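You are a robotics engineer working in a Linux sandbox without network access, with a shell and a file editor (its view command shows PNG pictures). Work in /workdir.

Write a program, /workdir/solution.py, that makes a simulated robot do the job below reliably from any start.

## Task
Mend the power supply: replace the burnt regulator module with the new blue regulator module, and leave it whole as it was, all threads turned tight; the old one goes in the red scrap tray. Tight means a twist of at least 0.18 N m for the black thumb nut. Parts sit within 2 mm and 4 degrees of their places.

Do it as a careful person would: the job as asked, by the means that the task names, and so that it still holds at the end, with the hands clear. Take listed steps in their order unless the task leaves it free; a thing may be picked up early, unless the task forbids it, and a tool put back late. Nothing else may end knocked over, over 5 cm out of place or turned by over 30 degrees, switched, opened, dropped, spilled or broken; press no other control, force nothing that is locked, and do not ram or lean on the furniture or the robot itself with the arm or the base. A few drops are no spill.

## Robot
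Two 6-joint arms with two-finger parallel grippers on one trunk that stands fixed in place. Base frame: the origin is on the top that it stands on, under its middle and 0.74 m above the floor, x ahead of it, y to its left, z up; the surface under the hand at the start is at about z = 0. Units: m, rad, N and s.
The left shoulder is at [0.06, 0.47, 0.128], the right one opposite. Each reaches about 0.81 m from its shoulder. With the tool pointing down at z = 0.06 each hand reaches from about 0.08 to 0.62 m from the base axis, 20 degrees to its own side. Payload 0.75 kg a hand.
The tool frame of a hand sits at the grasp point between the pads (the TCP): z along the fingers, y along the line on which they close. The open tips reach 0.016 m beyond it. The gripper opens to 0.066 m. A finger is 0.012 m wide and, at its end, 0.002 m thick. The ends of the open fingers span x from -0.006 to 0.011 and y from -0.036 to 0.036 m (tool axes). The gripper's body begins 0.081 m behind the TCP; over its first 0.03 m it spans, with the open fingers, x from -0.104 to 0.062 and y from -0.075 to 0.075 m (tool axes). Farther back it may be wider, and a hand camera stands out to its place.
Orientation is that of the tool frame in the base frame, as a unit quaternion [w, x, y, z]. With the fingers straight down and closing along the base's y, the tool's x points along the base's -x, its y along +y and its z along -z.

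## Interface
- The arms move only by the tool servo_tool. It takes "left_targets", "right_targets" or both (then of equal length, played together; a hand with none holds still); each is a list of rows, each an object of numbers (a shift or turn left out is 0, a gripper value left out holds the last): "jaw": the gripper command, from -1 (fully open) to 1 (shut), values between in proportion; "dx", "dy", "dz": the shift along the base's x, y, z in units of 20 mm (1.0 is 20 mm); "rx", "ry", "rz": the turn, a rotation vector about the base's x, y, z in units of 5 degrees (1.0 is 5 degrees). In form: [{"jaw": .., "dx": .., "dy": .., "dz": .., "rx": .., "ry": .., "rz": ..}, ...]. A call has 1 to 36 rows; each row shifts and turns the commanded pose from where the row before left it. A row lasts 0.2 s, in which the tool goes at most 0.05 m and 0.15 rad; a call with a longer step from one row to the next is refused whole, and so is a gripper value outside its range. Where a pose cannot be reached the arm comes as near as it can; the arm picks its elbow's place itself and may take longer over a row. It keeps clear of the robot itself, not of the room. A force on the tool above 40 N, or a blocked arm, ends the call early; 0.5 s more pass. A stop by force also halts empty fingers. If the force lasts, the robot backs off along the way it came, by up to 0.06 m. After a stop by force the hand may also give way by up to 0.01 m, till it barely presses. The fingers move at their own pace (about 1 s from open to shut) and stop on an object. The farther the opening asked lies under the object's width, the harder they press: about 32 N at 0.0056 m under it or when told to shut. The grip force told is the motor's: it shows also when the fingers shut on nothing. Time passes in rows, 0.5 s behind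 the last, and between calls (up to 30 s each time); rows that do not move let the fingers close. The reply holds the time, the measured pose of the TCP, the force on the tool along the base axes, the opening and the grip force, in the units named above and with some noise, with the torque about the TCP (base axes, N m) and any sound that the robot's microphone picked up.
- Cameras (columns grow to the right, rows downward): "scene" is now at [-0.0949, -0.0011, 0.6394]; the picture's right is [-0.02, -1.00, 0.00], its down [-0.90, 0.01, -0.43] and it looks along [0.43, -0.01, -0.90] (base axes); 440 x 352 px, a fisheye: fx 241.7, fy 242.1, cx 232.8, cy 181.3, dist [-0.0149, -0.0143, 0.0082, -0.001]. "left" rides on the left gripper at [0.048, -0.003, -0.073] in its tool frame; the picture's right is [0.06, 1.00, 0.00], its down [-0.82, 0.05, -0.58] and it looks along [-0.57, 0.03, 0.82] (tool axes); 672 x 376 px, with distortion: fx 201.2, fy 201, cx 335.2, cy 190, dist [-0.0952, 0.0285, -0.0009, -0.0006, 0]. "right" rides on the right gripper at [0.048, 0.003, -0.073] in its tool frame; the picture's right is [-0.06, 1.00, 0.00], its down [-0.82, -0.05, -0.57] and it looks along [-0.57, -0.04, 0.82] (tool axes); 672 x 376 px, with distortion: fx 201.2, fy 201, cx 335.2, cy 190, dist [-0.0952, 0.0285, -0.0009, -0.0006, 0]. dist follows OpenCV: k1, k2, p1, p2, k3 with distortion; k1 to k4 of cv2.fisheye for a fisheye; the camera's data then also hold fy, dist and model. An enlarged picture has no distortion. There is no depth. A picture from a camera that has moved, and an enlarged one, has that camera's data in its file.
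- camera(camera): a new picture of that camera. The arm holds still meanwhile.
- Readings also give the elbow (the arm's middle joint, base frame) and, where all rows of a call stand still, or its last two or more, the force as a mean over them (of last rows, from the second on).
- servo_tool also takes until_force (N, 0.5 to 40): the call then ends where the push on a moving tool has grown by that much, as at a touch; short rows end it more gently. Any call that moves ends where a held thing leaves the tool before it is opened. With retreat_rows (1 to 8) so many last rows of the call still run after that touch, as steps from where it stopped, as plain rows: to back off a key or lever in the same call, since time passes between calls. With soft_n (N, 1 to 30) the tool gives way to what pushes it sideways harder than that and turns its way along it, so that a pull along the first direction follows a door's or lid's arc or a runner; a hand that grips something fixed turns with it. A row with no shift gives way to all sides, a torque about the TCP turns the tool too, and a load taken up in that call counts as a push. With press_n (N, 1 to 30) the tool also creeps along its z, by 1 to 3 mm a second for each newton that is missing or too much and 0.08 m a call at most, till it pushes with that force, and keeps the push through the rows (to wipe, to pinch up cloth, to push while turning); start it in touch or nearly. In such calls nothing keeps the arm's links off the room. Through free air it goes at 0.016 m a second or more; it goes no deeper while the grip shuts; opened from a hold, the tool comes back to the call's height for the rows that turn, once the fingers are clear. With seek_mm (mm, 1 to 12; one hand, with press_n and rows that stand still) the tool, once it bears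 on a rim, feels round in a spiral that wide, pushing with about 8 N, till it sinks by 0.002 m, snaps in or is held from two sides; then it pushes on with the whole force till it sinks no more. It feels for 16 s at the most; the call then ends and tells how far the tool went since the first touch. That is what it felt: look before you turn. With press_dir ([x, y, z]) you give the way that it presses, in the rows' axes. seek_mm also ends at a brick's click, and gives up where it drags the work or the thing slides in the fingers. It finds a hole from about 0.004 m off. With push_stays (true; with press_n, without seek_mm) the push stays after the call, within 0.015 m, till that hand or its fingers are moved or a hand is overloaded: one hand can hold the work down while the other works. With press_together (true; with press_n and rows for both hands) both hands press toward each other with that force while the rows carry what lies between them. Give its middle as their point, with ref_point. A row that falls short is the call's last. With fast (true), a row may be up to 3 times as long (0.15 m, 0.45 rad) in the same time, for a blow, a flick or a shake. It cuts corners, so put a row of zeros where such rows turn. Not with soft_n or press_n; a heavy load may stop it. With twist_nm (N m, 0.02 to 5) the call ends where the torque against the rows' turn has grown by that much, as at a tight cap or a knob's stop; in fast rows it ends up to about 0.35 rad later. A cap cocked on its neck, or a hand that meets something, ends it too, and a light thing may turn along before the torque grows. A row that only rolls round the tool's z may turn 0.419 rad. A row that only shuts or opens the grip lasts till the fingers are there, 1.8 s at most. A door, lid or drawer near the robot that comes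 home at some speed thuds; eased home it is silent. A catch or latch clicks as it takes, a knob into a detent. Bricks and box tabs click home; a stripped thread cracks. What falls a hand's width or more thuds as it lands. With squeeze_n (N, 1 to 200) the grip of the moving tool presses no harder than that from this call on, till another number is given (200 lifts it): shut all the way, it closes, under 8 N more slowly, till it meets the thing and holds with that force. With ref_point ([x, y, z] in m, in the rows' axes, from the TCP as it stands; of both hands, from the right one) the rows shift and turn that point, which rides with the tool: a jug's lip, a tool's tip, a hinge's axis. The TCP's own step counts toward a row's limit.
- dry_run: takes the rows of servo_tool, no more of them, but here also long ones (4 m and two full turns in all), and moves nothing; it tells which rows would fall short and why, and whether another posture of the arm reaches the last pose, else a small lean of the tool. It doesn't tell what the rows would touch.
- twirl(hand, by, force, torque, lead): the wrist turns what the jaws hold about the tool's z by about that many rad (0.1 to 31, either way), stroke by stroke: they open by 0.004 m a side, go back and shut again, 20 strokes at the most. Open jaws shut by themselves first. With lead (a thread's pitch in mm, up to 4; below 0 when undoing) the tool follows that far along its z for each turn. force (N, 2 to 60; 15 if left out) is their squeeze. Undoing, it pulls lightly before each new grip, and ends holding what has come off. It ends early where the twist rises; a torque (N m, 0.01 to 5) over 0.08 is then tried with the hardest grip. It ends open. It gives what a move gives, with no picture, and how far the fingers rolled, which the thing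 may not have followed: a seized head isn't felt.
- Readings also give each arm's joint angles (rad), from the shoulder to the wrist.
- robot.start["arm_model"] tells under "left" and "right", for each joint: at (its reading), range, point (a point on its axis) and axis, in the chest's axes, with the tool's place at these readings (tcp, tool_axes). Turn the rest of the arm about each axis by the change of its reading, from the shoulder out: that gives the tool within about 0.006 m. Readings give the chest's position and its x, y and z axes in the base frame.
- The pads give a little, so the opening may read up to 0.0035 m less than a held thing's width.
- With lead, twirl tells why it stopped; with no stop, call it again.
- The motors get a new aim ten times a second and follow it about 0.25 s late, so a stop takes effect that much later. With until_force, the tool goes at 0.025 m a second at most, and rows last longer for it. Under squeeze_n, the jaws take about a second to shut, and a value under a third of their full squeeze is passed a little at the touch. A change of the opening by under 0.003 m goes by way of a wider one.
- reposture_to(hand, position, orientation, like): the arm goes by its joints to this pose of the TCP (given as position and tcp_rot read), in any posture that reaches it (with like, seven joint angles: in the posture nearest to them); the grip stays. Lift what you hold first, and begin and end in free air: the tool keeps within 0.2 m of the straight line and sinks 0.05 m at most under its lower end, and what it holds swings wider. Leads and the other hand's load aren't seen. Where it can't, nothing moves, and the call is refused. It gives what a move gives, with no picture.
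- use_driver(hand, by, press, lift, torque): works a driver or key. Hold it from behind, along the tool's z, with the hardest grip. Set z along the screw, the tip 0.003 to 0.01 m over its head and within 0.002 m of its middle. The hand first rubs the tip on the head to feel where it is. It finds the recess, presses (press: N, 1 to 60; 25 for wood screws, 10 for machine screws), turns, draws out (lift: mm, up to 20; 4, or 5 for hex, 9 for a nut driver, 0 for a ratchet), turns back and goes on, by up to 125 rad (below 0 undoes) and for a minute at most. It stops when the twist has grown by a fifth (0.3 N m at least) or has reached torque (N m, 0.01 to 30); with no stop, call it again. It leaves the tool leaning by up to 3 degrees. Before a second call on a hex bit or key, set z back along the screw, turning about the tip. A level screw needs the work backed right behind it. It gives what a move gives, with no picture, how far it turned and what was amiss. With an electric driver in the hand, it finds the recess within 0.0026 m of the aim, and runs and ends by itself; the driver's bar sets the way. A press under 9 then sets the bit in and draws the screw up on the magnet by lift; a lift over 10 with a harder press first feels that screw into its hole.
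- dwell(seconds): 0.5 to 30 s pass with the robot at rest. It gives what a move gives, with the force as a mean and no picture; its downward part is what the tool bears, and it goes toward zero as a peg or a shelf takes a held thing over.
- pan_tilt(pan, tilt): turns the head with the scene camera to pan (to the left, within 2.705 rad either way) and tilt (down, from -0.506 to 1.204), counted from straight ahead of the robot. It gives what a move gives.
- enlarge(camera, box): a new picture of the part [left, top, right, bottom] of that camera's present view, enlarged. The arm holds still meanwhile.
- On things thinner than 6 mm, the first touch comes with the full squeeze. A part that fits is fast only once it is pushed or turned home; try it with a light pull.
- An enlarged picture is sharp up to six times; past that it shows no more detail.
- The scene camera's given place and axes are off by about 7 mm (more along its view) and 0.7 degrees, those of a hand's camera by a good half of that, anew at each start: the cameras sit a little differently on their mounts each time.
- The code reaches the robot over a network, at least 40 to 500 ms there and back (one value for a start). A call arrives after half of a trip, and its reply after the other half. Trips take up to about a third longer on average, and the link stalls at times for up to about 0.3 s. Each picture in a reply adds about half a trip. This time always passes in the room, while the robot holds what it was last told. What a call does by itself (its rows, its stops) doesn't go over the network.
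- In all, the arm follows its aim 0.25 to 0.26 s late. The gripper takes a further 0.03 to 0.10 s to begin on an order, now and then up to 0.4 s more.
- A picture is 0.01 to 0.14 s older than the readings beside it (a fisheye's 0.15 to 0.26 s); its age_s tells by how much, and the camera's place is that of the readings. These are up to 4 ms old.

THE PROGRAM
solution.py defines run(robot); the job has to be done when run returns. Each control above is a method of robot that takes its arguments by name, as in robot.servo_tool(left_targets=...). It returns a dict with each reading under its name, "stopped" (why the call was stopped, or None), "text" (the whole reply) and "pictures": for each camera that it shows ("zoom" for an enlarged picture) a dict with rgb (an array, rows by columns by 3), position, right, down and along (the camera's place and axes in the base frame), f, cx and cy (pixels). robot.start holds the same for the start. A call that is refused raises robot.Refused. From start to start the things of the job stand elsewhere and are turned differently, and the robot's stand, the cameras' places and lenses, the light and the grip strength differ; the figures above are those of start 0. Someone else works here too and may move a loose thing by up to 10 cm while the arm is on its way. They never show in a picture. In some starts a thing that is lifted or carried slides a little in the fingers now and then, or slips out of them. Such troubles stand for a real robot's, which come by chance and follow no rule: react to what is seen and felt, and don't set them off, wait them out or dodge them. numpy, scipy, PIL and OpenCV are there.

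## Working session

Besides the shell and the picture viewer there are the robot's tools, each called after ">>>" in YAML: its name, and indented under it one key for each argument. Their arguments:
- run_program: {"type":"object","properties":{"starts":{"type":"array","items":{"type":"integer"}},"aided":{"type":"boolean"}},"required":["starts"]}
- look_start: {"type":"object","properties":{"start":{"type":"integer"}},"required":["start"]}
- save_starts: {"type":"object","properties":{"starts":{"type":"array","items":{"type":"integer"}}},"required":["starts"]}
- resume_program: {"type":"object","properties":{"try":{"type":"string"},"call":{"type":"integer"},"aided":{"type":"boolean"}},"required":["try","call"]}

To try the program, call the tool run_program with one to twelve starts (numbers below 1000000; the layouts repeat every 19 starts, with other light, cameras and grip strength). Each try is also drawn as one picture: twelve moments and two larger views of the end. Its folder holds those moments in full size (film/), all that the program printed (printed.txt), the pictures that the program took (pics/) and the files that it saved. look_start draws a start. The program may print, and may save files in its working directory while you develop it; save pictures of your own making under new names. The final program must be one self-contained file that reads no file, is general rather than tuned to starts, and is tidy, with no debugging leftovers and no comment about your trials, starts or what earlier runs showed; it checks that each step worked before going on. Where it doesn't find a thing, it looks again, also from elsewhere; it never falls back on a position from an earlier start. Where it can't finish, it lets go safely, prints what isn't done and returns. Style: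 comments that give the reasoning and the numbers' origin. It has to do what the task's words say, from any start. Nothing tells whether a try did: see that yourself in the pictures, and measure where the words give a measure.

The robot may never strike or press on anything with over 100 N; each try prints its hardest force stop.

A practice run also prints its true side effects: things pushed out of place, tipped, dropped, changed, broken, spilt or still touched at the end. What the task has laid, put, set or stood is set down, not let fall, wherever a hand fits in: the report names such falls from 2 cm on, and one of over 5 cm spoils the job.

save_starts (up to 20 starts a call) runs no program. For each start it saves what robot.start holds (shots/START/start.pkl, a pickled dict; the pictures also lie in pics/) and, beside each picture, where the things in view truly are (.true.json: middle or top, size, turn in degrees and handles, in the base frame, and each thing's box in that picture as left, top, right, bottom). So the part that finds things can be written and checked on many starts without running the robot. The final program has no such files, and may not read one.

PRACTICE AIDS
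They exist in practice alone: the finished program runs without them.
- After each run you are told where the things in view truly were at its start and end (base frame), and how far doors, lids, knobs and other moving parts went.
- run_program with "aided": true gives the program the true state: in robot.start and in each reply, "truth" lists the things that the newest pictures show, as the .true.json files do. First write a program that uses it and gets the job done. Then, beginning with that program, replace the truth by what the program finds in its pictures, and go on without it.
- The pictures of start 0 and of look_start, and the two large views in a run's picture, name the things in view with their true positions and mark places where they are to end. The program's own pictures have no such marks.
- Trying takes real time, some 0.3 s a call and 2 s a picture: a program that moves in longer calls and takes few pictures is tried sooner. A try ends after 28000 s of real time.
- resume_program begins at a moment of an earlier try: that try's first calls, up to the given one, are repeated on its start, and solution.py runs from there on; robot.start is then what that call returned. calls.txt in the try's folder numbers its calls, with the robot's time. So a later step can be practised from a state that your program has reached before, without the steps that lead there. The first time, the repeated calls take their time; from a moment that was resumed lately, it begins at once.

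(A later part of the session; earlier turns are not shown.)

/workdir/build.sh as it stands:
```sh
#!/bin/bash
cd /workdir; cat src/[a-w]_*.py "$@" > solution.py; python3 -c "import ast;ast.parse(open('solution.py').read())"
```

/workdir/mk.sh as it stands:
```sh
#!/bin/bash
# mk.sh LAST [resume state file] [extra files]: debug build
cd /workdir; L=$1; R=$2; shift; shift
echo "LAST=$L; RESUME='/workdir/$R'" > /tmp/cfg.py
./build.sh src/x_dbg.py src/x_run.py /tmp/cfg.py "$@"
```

```bash
cd /workdir && sed -n 1,380p src/g_job.py
```

```text
# ---------------------------------------------------------------- the job

def grips_round(point, closing, zero, angles, width):
    """Grips along one line, pointing at angles (degrees) round it, with the camera on either side."""
    closing = np.array(closing, float)
    return [Grip(point, side * closing, turn(closing * angle * DEG) @ zero, width) for angle in angles for side in (1, -1)]


ALL_ROUND = np.arange(-180, 180, 7.5)
MODULE_GRIPS = (grips_round((-2, 0, 23), (0, 0, 1), (0, 1, 0), ALL_ROUND, 46)  # from the tab's end to the top
                + grips_round((0, 10.5, 30.5), (0, 0, 1), (0, -1, 0), np.arange(-55, 56, 5), 31)  # the heat sink alone
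                + grips_round((0, 0, 30), (1, 0, 0), (0, 1, 0), ALL_ROUND, 38)  # across the board
                + grips_round((0, 10.5, 30.5), (1, 0, 0), (0, -1, 0), np.arange(-45, 46, 15), 34)  # across the fins
                + grips_round((0, 5.1, 36), (0, 1, 0), (0, 0, -1), ALL_ROUND, 20.4))  # from the chip to the fins
# Between the transformer and the stud there is room only for fingers on the chip and the fins.
PULL_GRIPS = grips_round((0, 5.1, 35), (0, 1, 0), (0, 0, -1), (0, -15), 20.4)
# A module that lies on its side can be taken so at a slant, which the socket allows too.
# At 37 degrees the camera clears the mat by about 13 mm.
PLUG_GRIP = Grip((0, 5.1, 37), (0, -1, 0), (np.sin(37 * DEG), 0, -np.cos(37 * DEG)), 20.4)
COVER_GRIPS = grips_round((0, 0, 87), (0, 1, 0), (0, 0, -1), (0, -15, 15, -30, 30, -45, 45), 14.4)
HANDLE_END_GRIPS = grips_round((0, 0, 92), (1, 0, 0), (0, 0, -1), (0, -25, 25, -45, 45, -65, 65, -85, 85), 44)
TRANSFORMER_GRIPS = grips_round((-23, 26, 44), (1, 0, 0), (0, 0, -1), (0,), 46.5)
# The nut lies on the tool's axis, the fingertips 4 mm above its underside.
NUT_GRIP = Grip((0, 0, 10.5), (0, 1, 0), (0, 0, -1), 24.4, 25, PAD * (0, 0, 1))
# Off the mat it is taken a little farther onto the pads, or it may tip over their edge.
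CARRY_GRIP = Grip((0, 0, 10.5), (0, 1, 0), (0, 0, -1), 24.4, 25, PAD * (0.35, 0, 1))
# To take a twist it must lie on the middle of the pads, or they roll off it.
WRENCH_GRIP = Grip((0, 0, 10.5), (0, 1, 0), (0, 0, -1), 24.4)
PLUG_HAND = hand_points(PLUG_GRIP.opening)
# Room round a part that is laid aside, and for the steps to come: ample, enough, and the last resort.
COVER_MARGINS, NUT_MARGINS, LATER_MARGINS = (0.022, 0.012, 0.007), (0.035, 0.022, 0.015), (0.025, 0.012, 0)
STROKE = 2.85  # the last joint turns 3.05 rad either way
THREAD = 6 * MM  # how far a nut rises till it is free: about seven strokes
TIGHT = 0.3  # N m: well over the 0.18 asked for, and well under the 0.5 at which the fingers slip


def steep(grips, pose):
    """Those grips that come from 33 degrees above the bench or more (20 well above it), the steepest first."""
    slopes, heights = np.reshape([(pose @ grip.pose)[2, 2:] for grip in grips], (-1, 2)).T
    limits = -np.sin(np.where(heights > 0.05, 20, 33) * DEG)
    return [grips[k] for k in np.argsort(np.round(slopes, 2), kind="stable") if slopes[k] < limits[k]]


def stands_clear(space, points, margin):
    """Whether a thing's points have a margin (m) of bare mat round them."""
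    return space.room(points).min() > margin and points[:, 1].max() < HAND_LIMIT - 0.01


class Job(Worker):

    def __init__(self, robot):
        self.chassis = Thing("the chassis", CHASSIS)
        self.cover = Thing("the cover", COVER, symmetry=2, after_a_fall=((0, 1, 0), (0, -1, 0)))
        self.tray = Thing("the scrap tray", TRAY, symmetry=2)
        self.new = Thing("the new module", NEW_MODULE, MODULE_DOWNS)
        self.old = Thing("the burnt module", OLD_MODULE, MODULE_DOWNS)
        self.nuts = [Thing("a thumb nut", NUT, symmetry=30) for _ in STUDS]
        super().__init__(robot, [self.chassis, self.cover, self.tray, self.new, self.old, *self.nuts])
        self.chassis.mount = self.cover.mount = np.eye(4)
        self.old.mount = SEAT
        for nut, stud in zip(self.nuts, STUDS):
            nut.mount = stud @ shift(z=COVER_TOP)
        self.home = self.seen = None  # where the supply is to end, and where it was last seen
        self.berths = []  # the poses on the mat that would do for the cover
        self.failed_grips = []  # tried in vain on a loose part, as it lies now
        self.strokes = dict.fromkeys(self.nuts, 0)  # how often each nut has been turned back

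    @property
    def supply(self):
        """The part by which the supply is recognised."""
        return self.chassis if self.cover.mount is None else self.cover

    def record(self, thing, pose):
        """A jump of the supply is someone else's doing, so it is not to be undone."""
        super().record(thing, pose)
        if thing.mount is not None:
            now = self.chassis.pose
            if self.home is None or norm(gap(self.seen, now)[:2]) > 0.025:
                self.home = now if self.home is None else now @ inverse(self.seen) @ self.home
            self.seen = now

    # ---- getting ready

    def prepare(self):
        """The supply and the new module lie on the left, so the right arm is put aside."""
        right = Arm(self.robot, "right")
        right.anchor()
        right.follow(right.swing(right.posture(standing(0.28, -0.42, 0, 0.27) @ DOWN)))
        self.arm.anchor()
        supply = self.calibrate()
        self.survey()
        # Till the cover is off, the socket is taken to be at the far end.
        self.cover.front = supply[:3, 3] - self.shoulder
        self.record(self.cover, supply)
        self.locate(self.tray)
        self.locate(self.new)
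        self.fixtures = self.bench.heights.copy()

    def spot_supply(self):
        """The supply's pose as the head sees it, with the hand out of its view."""
        self.swing_to(standing(0.32, 0.4, 0, 0.27) @ DOWN)
        for pan, tilt in ((0.35, 1.1), (0.5, 1.0)):
            self.arm.note(self.robot.pan_tilt(pan=pan, tilt=tilt))
            self.arm.play([STILL] * 2)
            self.head = self.head_view()
            for _, guess in self.cover.guesses(self.head, np.array([0.28, 0.14, 0.04]), 0.22, 5):
                fit = TOP_VENTS.find(self.head_view(place(guess, rectangle(-0.1, 0.1, -0.08, 0.08, COVER_TOP))), guess)
                if fit:
                    return standing(*fit.pose[:2, 3], heading(fit.pose))
        raise Trouble("the power supply cannot be found")

    def calibrate(self):
        """Find the errors of the arm's readings by looking at the cover's vents from many sides."""
        arm, supply = self.arm, self.spot_supply()
        arm.sightings, fingers = [], False
        for yaw, roll, lean in ((0, 0, -0.2), (0, 0.4, -0.2), (0, -0.4, -0.2), (0, 0, -0.6), (1.3, 0, -0.1), (-1.3, 0, -0.1),
                                (2.4, 0, -0.4), (0, 0, 0.15)):
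            above = standing(*supply[:2, 3], self.outward(supply[:3, 3]), COVER_TOP)
            if not self.swing_to(above @ spin(roll, lean) @ spin(z=yaw) @ DOWN @ shift(0.005, 0, -0.1)):
                continue
            if not fingers:
                fingers = arm.sight_fingers()
                arm.calibrate()
            view = arm.look(place(supply, TOP_VENTS.outlines[:, :3]), 0.03 if len(arm.sightings) < 3 else 0.01)
            fit = TOP_VENTS.find(view, supply)
            log('cal', fingers, fit and (fit.matched, fit.expected, mmdeg(gap(supply, fit.pose))))  #D
            if fit:
                arm.sight(fit, "supply")
                supply = arm.calibrate()["supply"]
        log('zero', arm.zero / DEG, 'mount', six(inverse(arm.told_mount) @ arm.mount), np.abs(arm.misfit).max())  #D
        if not fingers or len(arm.sightings) < 6 or np.abs(arm.misfit).max() > 7:
            raise Trouble("the hand's camera could not be calibrated")
        return supply

    # ---- putting the supply where the hand can work on it

    def workable(self, space, pose):
        """Whether the hand can get at both nuts and at the socket of a supply that stands at a pose."""
        tools = [self.upright(place(pose @ stud, (0, 0, 0.13)), roll) for stud in STUDS for roll in (-2.5, -1, 1, 2.5)]
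        return (all(self.room_for(space, tool, NUT_GRIP.opening, 0) > 0.02 for tool in tools) and
                all(self.room_for(space, pose @ spin(z=off) @ SEAT @ PLUG_GRIP.pose, PLUG_GRIP.opening) > 0.011
                    for off in (-4 * DEG, 4 * DEG)))

    def can_slide(self, space, end):
        """Whether the supply meets nothing on its way to a pose."""
        rooms = [space.room(place(between(self.chassis.pose, end, part), hull(CHASSIS))).min() for part in np.linspace(0, 1, 9)]
        return min(rooms) >= min(0.012, rooms[0])

    def align_supply(self):
        """Draw the supply nearer or turn it, as little as will do."""
        for _ in range(4):
            self.locate(self.supply)
            space, start = self.space(*self.with_parts(self.chassis)), self.chassis.pose
            if self.workable(space, start):
                if self.cover.mount is not None:
                    space = self.space(self.new)
                    self.berths = list(self.places(self.cover, self.handle_grip(), COVER_MARGINS[1], space))
                return
            moves = itertools.product(np.arange(0, 0.13, 0.015), (0, -0.8, 0.8), np.arange(-180, 180, 6) * DEG)
            for distance, way, angle in sorted(moves, key=lambda move: move[0] + 0.1 * abs(move[2]) + MM * abs(move[1])):
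                step = turn((0, 0, self.outward(start[:3, 3]) + way)) @ (-distance, 0, 0)
                # The supply slides only roughly to its aim, so that lies a little farther on.
                aim = shift(*step + 5 * MM * unit(step)) @ start @ spin(z=angle + 4 * DEG * np.sign(angle))
                if (self.workable(space, shift(*step) @ start @ spin(z=angle)) and self.workable(space, aim)
                        and self.can_slide(space, aim)):
                    self.slide_supply(aim)
                    break
            else:
                break
        raise Trouble("the supply cannot be brought within the hand's reach")

    def slide_supply(self, end):
        """Slide the supply on the mat, by its handle or, when it is open, by its transformer."""
        supply, start = self.supply, self.chassis.pose
        space = self.space(*self.with_parts(supply))
        grips = COVER_GRIPS[:2] if supply is self.cover else TRANSFORMER_GRIPS
        for part, grip in itertools.product((1, 0.5, 0.25), self.nearest_first(grips, start)):
            poses = [between(start, end, part * k / 4) for k in range(5)]
            if all(self.room_for(space, pose @ grip.pose, grip.opening) > 0.01 for pose in poses):
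                break
        else:
            raise Trouble("the supply cannot be taken hold of")
        log('slide', mmdeg(gap(start, end)), part)  #D
        self.reach_for(supply, grip)
        self.grasp(supply, grip)
        lead = np.zeros(6)  # how far the soft arm must be ahead of the supply to move it
        for _ in range(12):
            self.regard()
            left = gap(supply.pose, poses[-1])
            log('sliding', mmdeg(left), mmdeg(lead), self.arm.force, self.arm.opening)  #D
            if norm(left[:2]) < 4 * MM and abs(left[5]) < 3 * DEG:
                break
            step = 0.8 * left / max(1, norm(left[:2]) / 0.015, abs(left[5]) / (12 * DEG))
            tool = self.arm.pose
            aim = shift(*lead[:2] + step[:2], 4 * MM) @ frame(tool[:3, 3], turn((0, 0, step[5])) @ tool[:3, :3])
            aim[2, 3] = (start @ grip.pose)[2, 3] + 4 * MM  # a light pull upwards eases the friction
            self.move(aim, 0.003, free=False)
            lead = np.clip(gap(self.arm.pose, aim), -0.015, 0.015)
        reached = standing(*supply.pose[:2, 3], heading(supply.pose))
        self.move(reached @ grip.pose, 0.003, free=False)
        self.seen = reached
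        self.let_go(reached)

    def restore_supply(self):
        """Put the supply back where it stood, unless it is nearly there."""
        for _ in range(4):
            self.locate(self.cover)
            now = self.chassis.pose
            home = self.home if self.home[:3, 0] @ now[:3, 0] > 0 else self.home @ spin(z=np.pi)
            left = gap(now, home)
            log('from home', mmdeg(left))  #D
            if norm(left[:2]) < 0.02 and abs(left[5]) < 15 * DEG:
                return
            if not self.can_slide(self.space(*self.with_parts(self.cover)), home):
                break
            self.slide_supply(home)
        if norm(left[:2]) > 0.045 or abs(left[5]) > 27 * DEG:
            raise Trouble("the supply does not go back to its place")

    def nearest_first(self, grips, pose):
        """Steep grips first, and of these the one that turns the wrist the least."""
        out = turn((0, 0, self.outward(pose[:3, 3])))[:, 0]
        return sorted(grips, key=lambda grip: round((pose @ grip.pose)[2, 2], 2) + 0.004 * (pose @ grip.pose)[:3, 0] @ out)

    # ---- turning loose parts over

    def roomy(self, space, grips, pose, need=0.011):
        """Those grips that have room on a part at a pose."""
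        return (grip for grip in steep(grips, pose) if self.room_for(space, pose @ grip.pose, grip.opening) > need)

    def next_move(self, thing, grips, ends, space):
        """The grip and the end of the first of the fewest moves, three at the most, that bring a part to one of some poses."""
        spots, points = self.spots(space, 0.06, thing.pose[:3, 3])[:48:6], hull(thing.solid)
        stages = [standing(*spot[:2], self.outward(spot) + yaw) @ rest
                  for spot, rest, yaw in itertools.product(spots, thing.rests[:3], np.arange(8) * np.pi / 4)]
        stages = [stage for stage in stages if stands_clear(space, place(stage, points), 0.012)]
        choices = list(filter(None, (list(self.roomy(space, grips, thing.pose, need)) for need in (0.011, 0.007, 0.005))))
        for _ in range(3):
            for now, need in zip(choices, (0.011, 0.007)):
                for end in ends:
                    both = list(self.roomy(space, now, end, need))
                    if both:
                        return min(both, key=lambda grip: max((thing.pose @ grip.pose)[2, 2], (end @ grip.pose)[2, 2])), end
            onward = []
            for end in ends:
                onward += list(self.roomy(space, [grip for grip in grips if grip not in onward], end))
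            ends = [stage for stage in stages if any(self.roomy(space, onward, stage))]
        return None

    def arrange(self, thing, grips, ready, goals):
        """Move a loose part till ready(space) holds; goals(space) gives lists of poses that would do, the best first."""
        for _ in range(6):
            if self.held:
                self.lay_aside()
            self.locate(thing)
            space, untried = self.space(thing), [grip for grip in grips if grip not in self.failed_grips]
            if ready(space):
                return
            move = next(filter(None, (self.next_move(thing, untried, ends, space) for ends in goals(space))), None)
            if not move:
                self.failed_grips = []
                self.bench.slope_from(thing)
                raise Trouble(f"there is no room to turn {thing.name}")
            grip, end = move
            log('move', grips.index(grip), grip.width, (thing.pose @ grip.pose)[:3, 2], (end @ grip.pose)[:3, 2], end[:3, 3])  #D
            self.failed_grips.append(grip)
            self.take(thing, grip)
            self.failed_grips = []
            self.set_down(end)
        raise Trouble(f"{thing.name} does not stay as it is laid")

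    def side_poses(self, space):
        """Poses on its side from which the new module can be taken for plugging in, the best first."""
        module, tried = self.new, []
        rest = module.rests[MODULE_DOWNS.index(ON_SIDE)]
        pointing = np.arctan2(*(rest @ PLUG_GRIP.pose)[1::-1, 2])
        for spot in self.spots(space, 0.05, module.pose[:3, 3]):
            if all(norm(spot - other) > 0.03 for other in tried):
                tried.append(spot)
                # Pointing straight away from the shoulder, the slanted hand would stretch its wrist out.
                for off in np.array([45, 30, 60, 75, -45, -30, -60, -75, -90]) * DEG:
                    pose = standing(*spot[:2], self.outward(spot) + off - pointing) @ rest
                    if all(self.room_for(space, pose @ spin(x=slip) @ PLUG_GRIP.pose, PLUG_GRIP.opening) > 0.01
                           for slip in (-4 * DEG, 4 * DEG)):
                        yield pose

    def turn_new_module(self):
        """Lay the new module on its side; where it lies cramped, it is first moved into the open."""
        module = self.new

        def goals(space):
            poses = list(self.side_poses(space))
            return ([pose for pose in poses if self.leaves_room(module, pose, margin)] for margin in LATER_MARGINS)

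        self.arrange(module, MODULE_GRIPS, lambda space: module.lies(ON_SIDE) and self.best_grip(module, [PLUG_GRIP], space=space),
                     goals)

    def settle(self, thing, grips):
        """Get the cover or a nut to lie upright on the mat and out of the way, as it may not after a fall."""

        def ready(space):
            upright = abs(thing.pose[2, 3] - thing.rests[0][2, 3]) < 4 * MM and thing.pose[2, 2] > np.cos(4 * DEG)
            return upright and (not thing.fallen or self.leaves_room(thing, thing.pose, LATER_MARGINS[1])
                                and space.room(place(thing.pose, hull(thing.solid))).min() > 0)

        self.arrange(thing, grips, ready,
                     lambda space: (list(itertools.islice(poses, 40)) for poses in self.poses_aside(thing, grips[0], space)))

    # ---- laying parts aside

    def leaves_room(self, thing, pose, margin):
        """Whether a part at a pose leaves a margin (m) for plugging the new module in and for laying the cover aside."""
        if self.new.mount is not None:
            return True
        loose = {part: part.pose for part in (self.new, *self.nuts) if part.mount is None and part.pose is not None}
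        loose[thing] = pose
        modules = [self.chassis.pose @ SEAT] + [loose[part] for part in loose if part is self.new]
        hands = np.vstack([place(module @ PLUG_GRIP.pose @ shift(z=-back), PLUG_HAND) for module in modules for back in (0, BACK)])
        taken = np.vstack([hands] + [place(at, part.solid.corners) for part, at in loose.items()])
        if thing is not self.new and distance_to(thing.solid, place(inverse(pose), hands)) < margin:
            return False
        return (thing is self.cover or self.cover.mount is None or not self.berths
                or any(distance_to(COVER, place(inverse(berth), taken)) >= margin for berth in self.berths))

    def places(self, thing, grip, margin, space):
        """Upright poses on the mat for a part, with a margin (m) of bare mat round it, the best first."""
        points = hull(thing.solid)
        for spot in self.spots(space, points[:, 1].max() + margin, thing.pose[:3, 3]):
            for yaw in np.array([0, 30, -30, 60, -60, 90, -90]) * DEG:
                like = self.spun(frame(spot), 0) if thing in self.nuts else thing.pose
                pose = standing(*spot[:2], heading(like) + yaw) @ thing.rests[0]
                if (stands_clear(space, place(pose, points), margin)
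                        and self.room_for(space, pose @ grip.pose, grip.opening) > 0.0075
                        and self.room_for(space, shift(z=0.1) @ pose @ grip.pose, grip.opening, 0) > 0.018):
                    yield pose

    def poses_aside(self, thing, grip, space):
        """Series of poses for the cover or a nut, each less choosy than the one before."""
        for margin, later in zip(COVER_MARGINS if thing is self.cover else NUT_MARGINS, LATER_MARGINS):
            yield (pose for pose in self.places(thing, grip, margin, space) if self.leaves_room(thing, pose, later))

    def resting_pose(self, floors):
        """The best way to put the held module down on one of some floors: as low as the hand's slant allows."""
        module, space, found = self.held, self.space(), []
        along, closing = (inverse(self.in_hand)[:3, k] for k in (2, 1))
        for floor, lean, yaw in itertools.product(floors, (0, 25, -25, 45, -45), np.arange(8) * np.pi / 4):
            pose = floor @ spin(z=yaw) @ module.resting(turn(closing * lean * DEG) @ along)
            tool = self.tool_for(pose)
            room = self.room_for(space, tool, self.grip.opening)
            if room > 0.004:
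                strain = norm(self.arm.posture(tool) - self.arm.posture(self.middle))
                height = place(pose, module.solid.middle)[2] + 0.1 * abs(lean) * MM * (abs(along[2]) < 0.9)
                found.append((min(room, 0.011) - 0.0005 * strain - 0.5 * height + 0.00005 * abs(lean), pose))
        if not found:
            raise Trouble(f"there is no room to put {module.name} down")
        return max(found, key=lambda pair: pair[0])[1]

    def lay_aside(self):
        """Set what the hand holds down on the mat."""
        thing = self.held
        self.regard()
        if thing in (self.new, self.old):
            poses = [self.resting_pose([frame(spot) for spot in self.spots(self.space(), 0.06, thing.pose[:3, 3])[:20:5]])]
        else:
            poses = (pose for series in self.poses_aside(thing, self.grip, self.space())
                     for pose in itertools.islice(series, 0, 60, 5))
        for pose in poses:
            if self.route(shift(z=0.025) @ self.tool_for(pose)):
                return self.set_down(pose)
        raise Trouble(f"there is no room to lay {thing.name} aside")

    # ---- opening the supply

    def spun(self, pose, roll):
        """A nut's pose, taken to be turned so that gripping it puts the last joint at an angle."""
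        return standing(*pose[:2, 3], heading(self.upright(pose[:3, 3], roll) @ inverse(NUT_GRIP.pose)), pose[2, 3])

    def cover_behind(self, tool):
```

```bash
cd /workdir && sed -n 380,726p src/g_job.py
```

```text
    def cover_behind(self, tool):
        """How far the cover's middle lies behind the tool's axis, where the fingers would hide its vents."""
        return max(0.0, 0.01 - place(inverse(tool), self.cover.pose[:3, 3])[0])

    def reach_for_nut(self, nut, grip):
        """Bring the open fingers round a nut on its stud; returns the last joint's angle."""
        self.locate(self.cover)
        roll = min((1.0, -0.6, 2.4), key=lambda roll: self.cover_behind(self.upright(nut.pose[:3, 3], roll)))
        nut.mount = inverse(self.cover.pose) @ self.spun(nut.pose, roll)
        self.record(self.cover, self.cover.pose)
        self.reach_for(nut, grip, self.cover)
        return roll

    def regrip_nut(self, nut, roll, grip=NUT_GRIP):
        """Open the fingers round a nut on its stud, roll them to an angle and centre them on it anew.

        Returns how high the nut stands over the cover.
        """
        arm, self.held = self.arm, None
        arm.jaws(grip.opening - 3 * MM)
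        if not arm.anchored:
            arm.anchor()
        arm.roll_to(roll)
        view = self.look_at(nut, nut.pose, 8 * MM)
        leeway = (0.01, 0.01, 0.005, 0.005, 0.005, 0.001)
        fit = self.measure(nut, view, nut.pose, leeway) or best_of(
            self.measure(nut, view, shift(x, y) @ nut.pose, leeway) for x, y in itertools.product((-5 * MM, 0, 5 * MM), repeat=2))
        if not fit:
            raise Trouble("a thumb nut is not where it was")
        nut.pose, nut.mount[2, 3] = self.spun(fit.pose, roll), (inverse(self.cover.pose) @ fit.pose)[2, 3]
        log('nut', nut.mount[2, 3] / MM - 73, mmdeg(gap(nut.pose @ grip.pose, arm.pose)))  #D
        # The soft arm wanders by 2 mm as it rolls, which does no harm.
        if norm(gap(nut.pose @ grip.pose, arm.pose)[:3]) > 2.5 * MM:
            arm.trim(nut.pose @ grip.pose, (0, 0, 0), 1.5 * MM, 1)
            log('    trimmed', mmdeg(gap(nut.pose @ grip.pose, arm.pose)))  #D
        return nut.mount[2, 3] - COVER_TOP

    def comes_off(self, force):
        """Pull the held part straight up with no more than a force (N), and tell whether it comes free."""
        arm, start = self.arm, self.arm.pose
        for _ in range(24):
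            self.check(arm.steer(start, STEP))
            rise = gap(start, arm.pose)[2]
            log('pull', mmdeg(gap(start, arm.pose)), arm.force, arm.load)  #D
            if rise > 0.012 and arm.load > -4.5:
                return True
            if rise > 0.016 or arm.load < -force:  # the supply is coming along
                break
        self.move(start, 0.003, free=False)
        return False

    def undo_nut(self, nut):
        arm = self.arm
        if nut.mount is not None:
            roll = self.reach_for_nut(nut, WRENCH_GRIP)
            self.grasp(nut, WRENCH_GRIP)
            self.check(arm.roll_to(roll - 0.8, 0.1))
            for _ in range(14):
                rise = self.regrip_nut(nut, STROKE)
                self.grasp(nut, NUT_GRIP)
                self.check(arm.roll_to(-STROKE))
                self.strokes[nut] += 1
                # A nut that is free must not be turned on or let go: it would topple off the stud.
                # One that is not would lift the supply's end at about 8 N.
                if (self.strokes[nut] >= 7 or rise > THREAD - 2 * MM) and self.comes_off(6.5):
                    break
            else:
                raise Trouble("a thumb nut does not come off its stud")
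            self.lift(0.015)
        self.settle(nut, [NUT_GRIP])

    def handle_grip(self):
        cover = self.cover
        grip = self.best_grip(cover, self.nearest_first(COVER_GRIPS, cover.pose), space=self.space(*self.with_parts(cover)))
        if not grip:
            raise Trouble("the cover's handle is out of reach")
        return grip

    def lift_cover(self):
        cover, chassis = self.cover, self.chassis
        if cover.mount is not None:
            self.locate(cover)
            self.take(cover, self.handle_grip(), 0.03)
            self.move(shift(z=0.07) @ self.arm.pose)
        self.settle(cover, COVER_GRIPS + HANDLE_END_GRIPS)
        # The cover looks alike from both ends; only the open chassis tells which end has the socket.
        front = chassis.front
        self.locate(chassis)
        if chassis.front @ front < 0:
            cover.pose, cover.front = cover.pose @ spin(z=np.pi), -cover.front

    # ---- changing the modules

    def scrap_old_module(self):
        old = self.old
        if not self.held:
            self.locate(self.tray)
            if old.mount is not None:
                self.locate(self.chassis)
                grip = self.best_grip(old, self.nearest_first(PULL_GRIPS, old.pose), space=self.space(old, self.chassis))
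            elif self.scrapped():
                return
            else:
                self.locate(old)
                grip = self.best_grip(old, steep(MODULE_GRIPS, old.pose))
                if not grip:
                    self.bench.slope_from(old)
                    grip = self.best_grip(old, steep(MODULE_GRIPS, old.pose))
            if not grip:
                raise Trouble("the burnt module is out of reach")
            self.reach_for(old, grip, self.chassis if old.mount is not None else old)
            self.grasp(old, grip)
            if old.mount is not None and not self.comes_off(14):  # the socket holds with about 8 N
                raise Trouble("the burnt module sticks in its socket")
            self.lift(0.035)
        else:
            self.locate(self.tray)
        self.regard()
        pose = self.resting_pose([self.tray.pose @ shift(z=TRAY_FLOOR)])
        self.travel(shift(z=0.04) @ self.tool_for(pose))
        before = self.tray.pose
        self.confirm(self.tray, 0.01)
        self.set_down(self.tray.pose @ inverse(before) @ pose)
        old.pose = None  # it settles as it likes
        if not self.scrapped():
            raise Trouble("the burnt module does not lie in the tray")

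    def scrapped(self):
        """Whether something as dark and as large as the burnt module lies within the red tray."""
        self.locate(self.tray)
        view = self.look_at(self.tray, self.tray.pose)
        flat = tone(view.flatten(self.tray.pose @ shift(z=0.02), (0.045, 0.037), MM))
        redness = flat[..., 0] - flat[..., 1]
        other = cv2.morphologyEx((redness < 0.4 * np.percentile(redness, 75)).astype(np.uint8), cv2.MORPH_OPEN, np.ones((7, 7), np.uint8))
        log('in tray', other.sum(), np.percentile(redness, [5, 25, 75]))  #D
        return 400 < other.sum() < 3000  # square millimetres; the module's faces have 700 to 1750

    def plug_new_module(self):
        new, arm, chassis = self.new, self.arm, self.chassis
        if self.held:
            self.locate(chassis)
        elif new.mount is not None:
            self.locate(chassis)
            self.reach_for(new, PLUG_GRIP, chassis)
            self.grasp(new, PLUG_GRIP)
            self.lift(0.03)
        else:
            self.align_supply()
            self.turn_new_module()
            self.take(new, PLUG_GRIP)
        self.regard()
        for height in (0.035, 0.015):
            (self.travel if height > 0.02 else self.move)(self.tool_for(chassis.pose @ shift(z=height) @ SEAT))
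            self.regard()
            self.confirm(chassis, margin=0)

        def push(goal):
            """The socket's rim stands 7 mm above the seat. Its contacts yield at 12 N and then snap."""
            if self.lower(goal, 15) < 5 * MM and not arm.snapped:
                self.lower(goal, 24)
            return arm.snapped

        self.insert(chassis.pose @ SEAT, 7 * MM, push)
        self.move(shift(z=-3 * MM) @ arm.pose, 0.003, free=False)  # ease the push before the fingers open
        new.mount = SEAT
        self.let_go(chassis.pose @ SEAT)
        self.confirm(chassis, 0.01, 0)
        view = self.look_at(new, new.pose)
        fit = best_of(self.measure(new, view, new.pose @ shift(0, y * MM, z * MM), (3 * MM, 3 * MM, 5 * MM, DEG, DEG, DEG))
                      for y, z in itertools.product((0, -2, 2), (0, 5)))
        log('seated', fit and six(inverse(new.pose) @ fit.pose))  #D
        if not fit or gap(new.pose, fit.pose)[2] > 2.5 * MM:
            raise Trouble("the new module is not home in its socket")

    # ---- closing the supply

    def put_cover_on(self):
        cover, chassis = self.cover, self.chassis
        if cover.mount is None:
            self.settle(cover, COVER_GRIPS + HANDLE_END_GRIPS)
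            self.locate(chassis)
            space = self.space(cover, *self.with_parts(chassis))
            grip = self.best_grip(cover, [
                grip for grip in self.nearest_first(COVER_GRIPS, chassis.pose)
                if min(self.room_for(space, shift(z=up) @ chassis.pose @ grip.pose, grip.opening, 0) for up in (0, 0.09)) > 0.01
            ], space=space)
            if not grip:
                raise Trouble("the cover's handle is out of reach")
            self.take(cover, grip, 0.04)
            self.regard()
            self.travel(shift(z=0.09) @ self.tool_for(chassis.pose))
            self.regard()
            # The cover hides what lies below it, so it feels its way down.
            if self.lower(shift(z=0.04) @ self.tool_for(chassis.pose)) > 0:
                raise Trouble("something is in the cover's way")
            # On the studs' tips it would stand 14 mm high, on one of them 7 mm.
            self.insert(chassis.pose, 0.0135, lambda goal: self.lower(goal) < 3.5 * MM)
            cover.mount = np.eye(4)
            self.let_go(chassis.pose)
        self.locate(cover)
        log('cover on', six(cover.pose))  #D
        if abs(cover.pose[2, 3]) > 3.5 * MM or cover.pose[2, 2] < np.cos(2.5 * DEG):
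            cover.mount = None
            raise Trouble("the cover does not sit on the chassis")

    def sight_stud(self, hole):
        """Where a stud truly stands: the cover's hole leaves it 1.2 mm of play, more than the nut's does."""
        self.arm.play([STILL])
        view = self.arm.look(place(hole, STUD_TIPS[0][:, :3]), 0.01)
        fits = [Fit([view], hole @ shift(x, y), lambda *_: tip, np.array([1, 0.5, 0.3]) * MM, (3 * MM, 3 * MM) + (1e-5,) * 4)
                for tip in STUD_TIPS for x, y in itertools.product((0, -1.2 * MM, 1.2 * MM), repeat=2)]
        best = max(fits, key=lambda fit: fit.share)
        log('stud', best.share, six(inverse(hole) @ best.pose))  #D
        sketch(view, self.cover, best.pose, [], STUD_TIPS[0])  #D
        return best.pose if best.share > 0.7 else hole

    def start_nut(self, nut, stud):
        """Put a nut over its stud and give it a first turn."""
        cover = self.cover
        if self.held:
            self.locate(cover)
        else:
            self.settle(nut, [NUT_GRIP])
            space = self.space(nut)
            nut.pose = max((self.spun(nut.pose, roll) for roll in (0, -0.8, 0.8, -1.6, 1.6)),
                           key=lambda pose: min(self.room_for(space, pose @ NUT_GRIP.pose, NUT_GRIP.opening), 0.0085))
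            self.take(nut, CARRY_GRIP)
        self.regard()

        def seat(stud):
            return self.spun(stud @ shift(z=COVER_TOP + THREAD - MM), 0.15 - STROKE)

        tool = self.tool_for(seat(cover.pose @ stud))
        self.travel(shift(z=0.045) @ tool @ shift(-self.cover_behind(tool)))
        self.confirm(cover)
        self.move(shift(z=0.07) @ self.tool_for(seat(cover.pose @ stud)))  # from here the stud shows past the nut
        seated = seat(self.sight_stud(cover.pose @ stud))
        # On the stud's tip it would stand 5 mm higher.
        self.insert(seated, 6 * MM, lambda goal: self.lower(goal) < 3 * MM)
        nut.pose = seated
        nut.mount = inverse(cover.pose) @ nut.pose
        self.arm.roll_to(STROKE, 0.16, twist_nm=0.1)

    def fasten_nut(self, nut, stud):
        if nut.mount is None:
            self.start_nut(nut, stud)
        else:
            self.reach_for_nut(nut, NUT_GRIP)
        for _ in range(14):
            rise = self.regrip_nut(nut, -STROKE)
            self.grasp(nut, NUT_GRIP)
            # A stop by twist swings the wrist back a little, so it only tells that the nut is down.
            if self.arm.roll_to(STROKE, 0.16, twist_nm=0.1) and rise < THREAD / 2 and self.tighten(nut):
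                self.locate(self.cover)
                return
        self.let_go(nut.pose)
        self.undo_nut(nut)
        raise Trouble("a thumb nut does not run down its stud")

    def tighten(self, nut):
        """Turn a nut in small steps till the twist, less the wrist's own friction, is enough."""
        arm = self.arm

        def step():
            arm.play(arm.roll_rows(0.05) + [STILL] * 2)
            log('twist', arm.twist, arm.opening)  #D
            return arm.twist

        self.regrip_nut(nut, -0.8, WRENCH_GRIP)
        friction = np.median([step() for _ in range(5)])
        self.grasp(nut, WRENCH_GRIP)
        # The twist grows by 0.04 N m a step, so two readings in a row rule out noise.
        twists = [step()]
        while len(twists) < 30:
            twists.append(step())
            if np.mean(twists[-2:]) - friction > TIGHT - 0.02:
                print(f"a thumb nut is tightened to {twists[-1] - friction:.2f} N m")
                self.held = None
                arm.jaws(WRENCH_GRIP.opening)
                self.move(shift(z=BACK) @ arm.pose, 0.006)
                return True
        return False

    # ---- the order of work, and what to do when a step fails

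    def steps(self):
        (far, near), (far_stud, near_stud) = self.nuts, STUDS
        return [("get ready", self.prepare),
                ("bring the supply within reach", self.align_supply),
                ("turn the new module on its side", self.turn_new_module),
                ("undo the first nut", lambda: self.undo_nut(far)),
                ("undo the second nut", lambda: self.undo_nut(near)),
                ("lift the cover off", self.lift_cover),
                ("put the burnt module in the scrap tray", self.scrap_old_module),
                ("plug the new module in", self.plug_new_module),
                ("put the cover on", self.put_cover_on),
                ("fasten the first nut", lambda: self.fasten_nut(far, far_stud)),
                ("fasten the second nut", lambda: self.fasten_nut(near, near_stud)),
                ("put the supply back in its place", self.restore_supply),
                ("take the hand clear", lambda: self.travel(self.middle))]

    def recover(self, keep_hold):
        """Get the hand free after a trouble. A loose part may stay in it for another try."""
        arm, thing = self.arm, self.held
        if not arm.anchored:
            arm.anchor()
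        if thing and thing.mount is not None:
            pose = frame(self.chassis.pose[:3, 3], turn((0, 0, heading(self.chassis.pose)))) @ thing.mount
            self.move(shift(z=min(0, self.tool_for(pose)[2, 3] - arm.pose[2, 3])) @ arm.pose, 0.003, free=False)
            self.let_go(pose)
        elif thing and not keep_hold:
            self.lay_aside()

    def give_up(self):
        """Let go of what is still held, on whatever lies below it, and take the hand clear."""
        if self.held:
            while self.lower(shift(z=-0.04) @ self.arm.pose) < -7 * MM:
                pass
            self.let_go(self.arm.pose @ self.in_hand)
        self.travel(self.middle)

    def perform(self, step):
        """Do a step, trying it up to six times; returns whether it was done."""
        for attempt in range(7):
            try:
                if attempt:
                    self.recover(keep_hold=attempt % 2 == 1)
                if attempt < 6:
                    step()
                    return True
            except (Trouble, self.robot.Refused) as trouble:
                print(f"trouble: {trouble}")
                log('TROUBLE', trouble, traceback.format_exc().count('File'), [l.strip()[-30:] for l in traceback.format_exc().split('\n') if 'File' in l][1:])  #D
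                if not isinstance(trouble, Trouble):
                    self.arm.forget_command()
        return False


def run(robot):
    job = Job(robot)
    steps = job.steps()
    for done, (_, step) in enumerate(steps):
        if not job.perform(step):
            job.perform(job.give_up)
            print("Not done: " + "; ".join(name for name, _ in steps[done:-1]))
            return
    print("The power supply is mended.")
```

```bash
cd /workdir && ./mk.sh 19 none && tail -60 solution.py | head -70 && cat S && cat M
```

```text
def dv(d):
    v=View.__new__(View); v.__dict__.update(d); return v

# ---- debugging harness
MAXCALLS=1500; STEPNO=[0]; KLOG=[]; ROBOT=None; COUNT=[0]; TRUTH={}; NAMES={'the chassis':'power supply chassis','the cover':'power supply cover','the scrap tray':'red scrap tray','the new module':'blue regulator module','the burnt module':'burnt regulator module','a thumb nut':'black thumb nut'}
class Spy:
    def __init__(s,r,n=0): s.r=r; s.start=r.start; s.Refused=r.Refused; s.n=n; s.t=0
    def __getattr__(s,k):
        f=getattr(s.r,k)
        def g(**kw):
            assert s.n<MAXCALLS,'too many calls'
            out=f(**kw); s.n+=1; s.t=out.get('t',s.t)
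            if out.get('truth'): TRUTH['now']=out['truth']
            h=[l for l in said(out) if l.startswith('heard')]
            if h or out.get('stopped'): log('!!',k,h,(out.get('stopped') or '')[:70])
            if 'out of reach' in out.get('text',''): log('!!',[l for l in said(out) if 'reach' in l],out.get('left_joint angles'))
            return out
        return g
def log(*a):
    print('[%d]'%(ROBOT.n if ROBOT else 0),*[round(float(x),4) if isinstance(x,(float,np.floating)) else x for x in a],file=LOG,flush=True)
def dump(name,**kw): save('%s%d.pkl'%(name,ROBOT.n),kw)
def sketch(view,thing,pose,others,E=None):
    if not ROBOT: return
    im=draw(view,pose,thing.solid.edges(view,pose,others) if E is None else E,col=(255,0,0)); k=0
    while os.path.exists('f%04d_%d.jpg'%(ROBOT.n,k)): k+=1
    Image.fromarray(im).save('f%04d_%d.jpg'%(ROBOT.n,k),quality=88)
    if not k: save('v%04d.pkl'%ROBOT.n,dict(view=vd(view),name=thing.name,pose=pose,others=[p for _,p in others]))
def check(job,thing):
    c=place(thing.pose,thing.solid.middle); T=[t for t in TRUTH.get('now',[]) if t['name']==NAMES[thing.name] and 'centre' in t]
    if T: t=min(T,key=lambda t:norm(c-t['centre'])); log('   truth',thing.name,c/MM,'off',(c-t['centre'])/MM,'yaw',round(t['yaw'],1))
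def pack(job):
    ix=lambda t:None if t is None else job.things.index(t)
    d={k:v for k,v in job.__dict__.items() if k not in('robot','arm','things','chassis','cover','tray','new','old','nuts','bench','head','views','held','grip','strokes','failed_grips')}
    return dict(d=d,things=[{k:v for k,v in t.__dict__.items() if k in('pose','mount','front','fallen')} for t in job.things],heights=job.bench and job.bench.heights,head=job.head and vd(job.head),views=[vd(v) for v in job.views],held=ix(job.held),grip=job.grip and job.grip.__dict__,n=ROBOT.n,
      arm={k:v for k,v in job.arm.__dict__.items() if k not in('robot','chain','reply')},start=job.start0)
def unpack(robot,f):
    p=load(f); live=robot.start; robot.start=p['start']; job=Job(robot); job.__dict__.update(p['d']); job.arm.__dict__.update(p['arm'])
    for t,x in zip(job.things,p['things']): t.__dict__.update(x)
    if p['heights'] is not None: job.bench=Bench.__new__(Bench); job.bench.heights=p['heights']
    job.head=p['head'] and dv(p['head']); job.views=[dv(v) for v in p['views']]; job.held=None if p['held'] is None else job.things[p['held']]
    if p['grip']: job.grip=Grip.__new__(Grip); job.grip.__dict__.update(p['grip'])
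    robot.n=p['n']
    if 'left_position' in live: job.arm.note(live)
    return job
import sys, traceback
LOG=sys.stdout
def run(robot):
    global ROBOT,LOG
    LOG=open('log.txt','w'); ROBOT=robot=Spy(robot); first=0
    if 'left' in robot.start['pictures'] and 'right' in robot.start['pictures'] and robot.start.get('t',1)==0: job=Job(robot); job.start0={k:v for k,v in robot.start.items() if k!='truth'}
    else: job=unpack(robot,RESUME); first=int(RESUME[-6:-4])
    for k,(name,step) in list(enumerate(job.steps()))[first:LAST]:
        STEPNO[0]=k; save('klog.pkl',KLOG); save('state%02d.pkl'%k,pack(job)); log('=====',k,name,robot.t,'cpu',time.process_time())
        try:
            if not job.perform(step): raise Trouble('gave up')
        except Exception as e:
            save('klog.pkl',KLOG); log(traceback.format_exc()); print('FAILED',k,name,robot.n,repr(e)); return
    save('klog.pkl',KLOG); save('state%02d.pkl'%(k+1),pack(job)); log('===== end',robot.t,'cpu',time.process_time())
PERFORM=lambda job,step: step()
LAST=19; RESUME='/workdir/none'
#!/bin/bash
# S run: steps and troubles of all starts of a run
for d in /workdir/runs/$1*; do echo "## $(basename $d)"; grep -a "TROUBLE\|!!\|===== end\|Error" $d/log.txt | sed "s/on.py//g; s/[\"']//g; s/  */ /g" | cut -c1-${2:-170}; done
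#!/bin/bash
# M run from to: compact log
cat /workdir/runs/$1*/log.txt | awk -v n=${2:-0} -v m=${3:-99999} '{ if (match($0,/^\[[0-9]+\]/)) c=substr($0,2,RLENGTH-2)+0; if (c>=n && c<=m) print }' | grep -av "\] down \|\] pull \|\] travel\|twist\|trimmed" | sed "s/array(//g; s/on.py//g; s/[\"']//g; s/  */ /g" | awk '{k=$1 $2; if ($2=="fit") {if (k==last) {cnt++; if ($0 !~ /None/) keep=$0; next}} if (last!="") print keep (cnt?" x" cnt+1:""); last=k; keep=$0; cnt=0} END{print keep}' | cut -c1-${4:-150}
```

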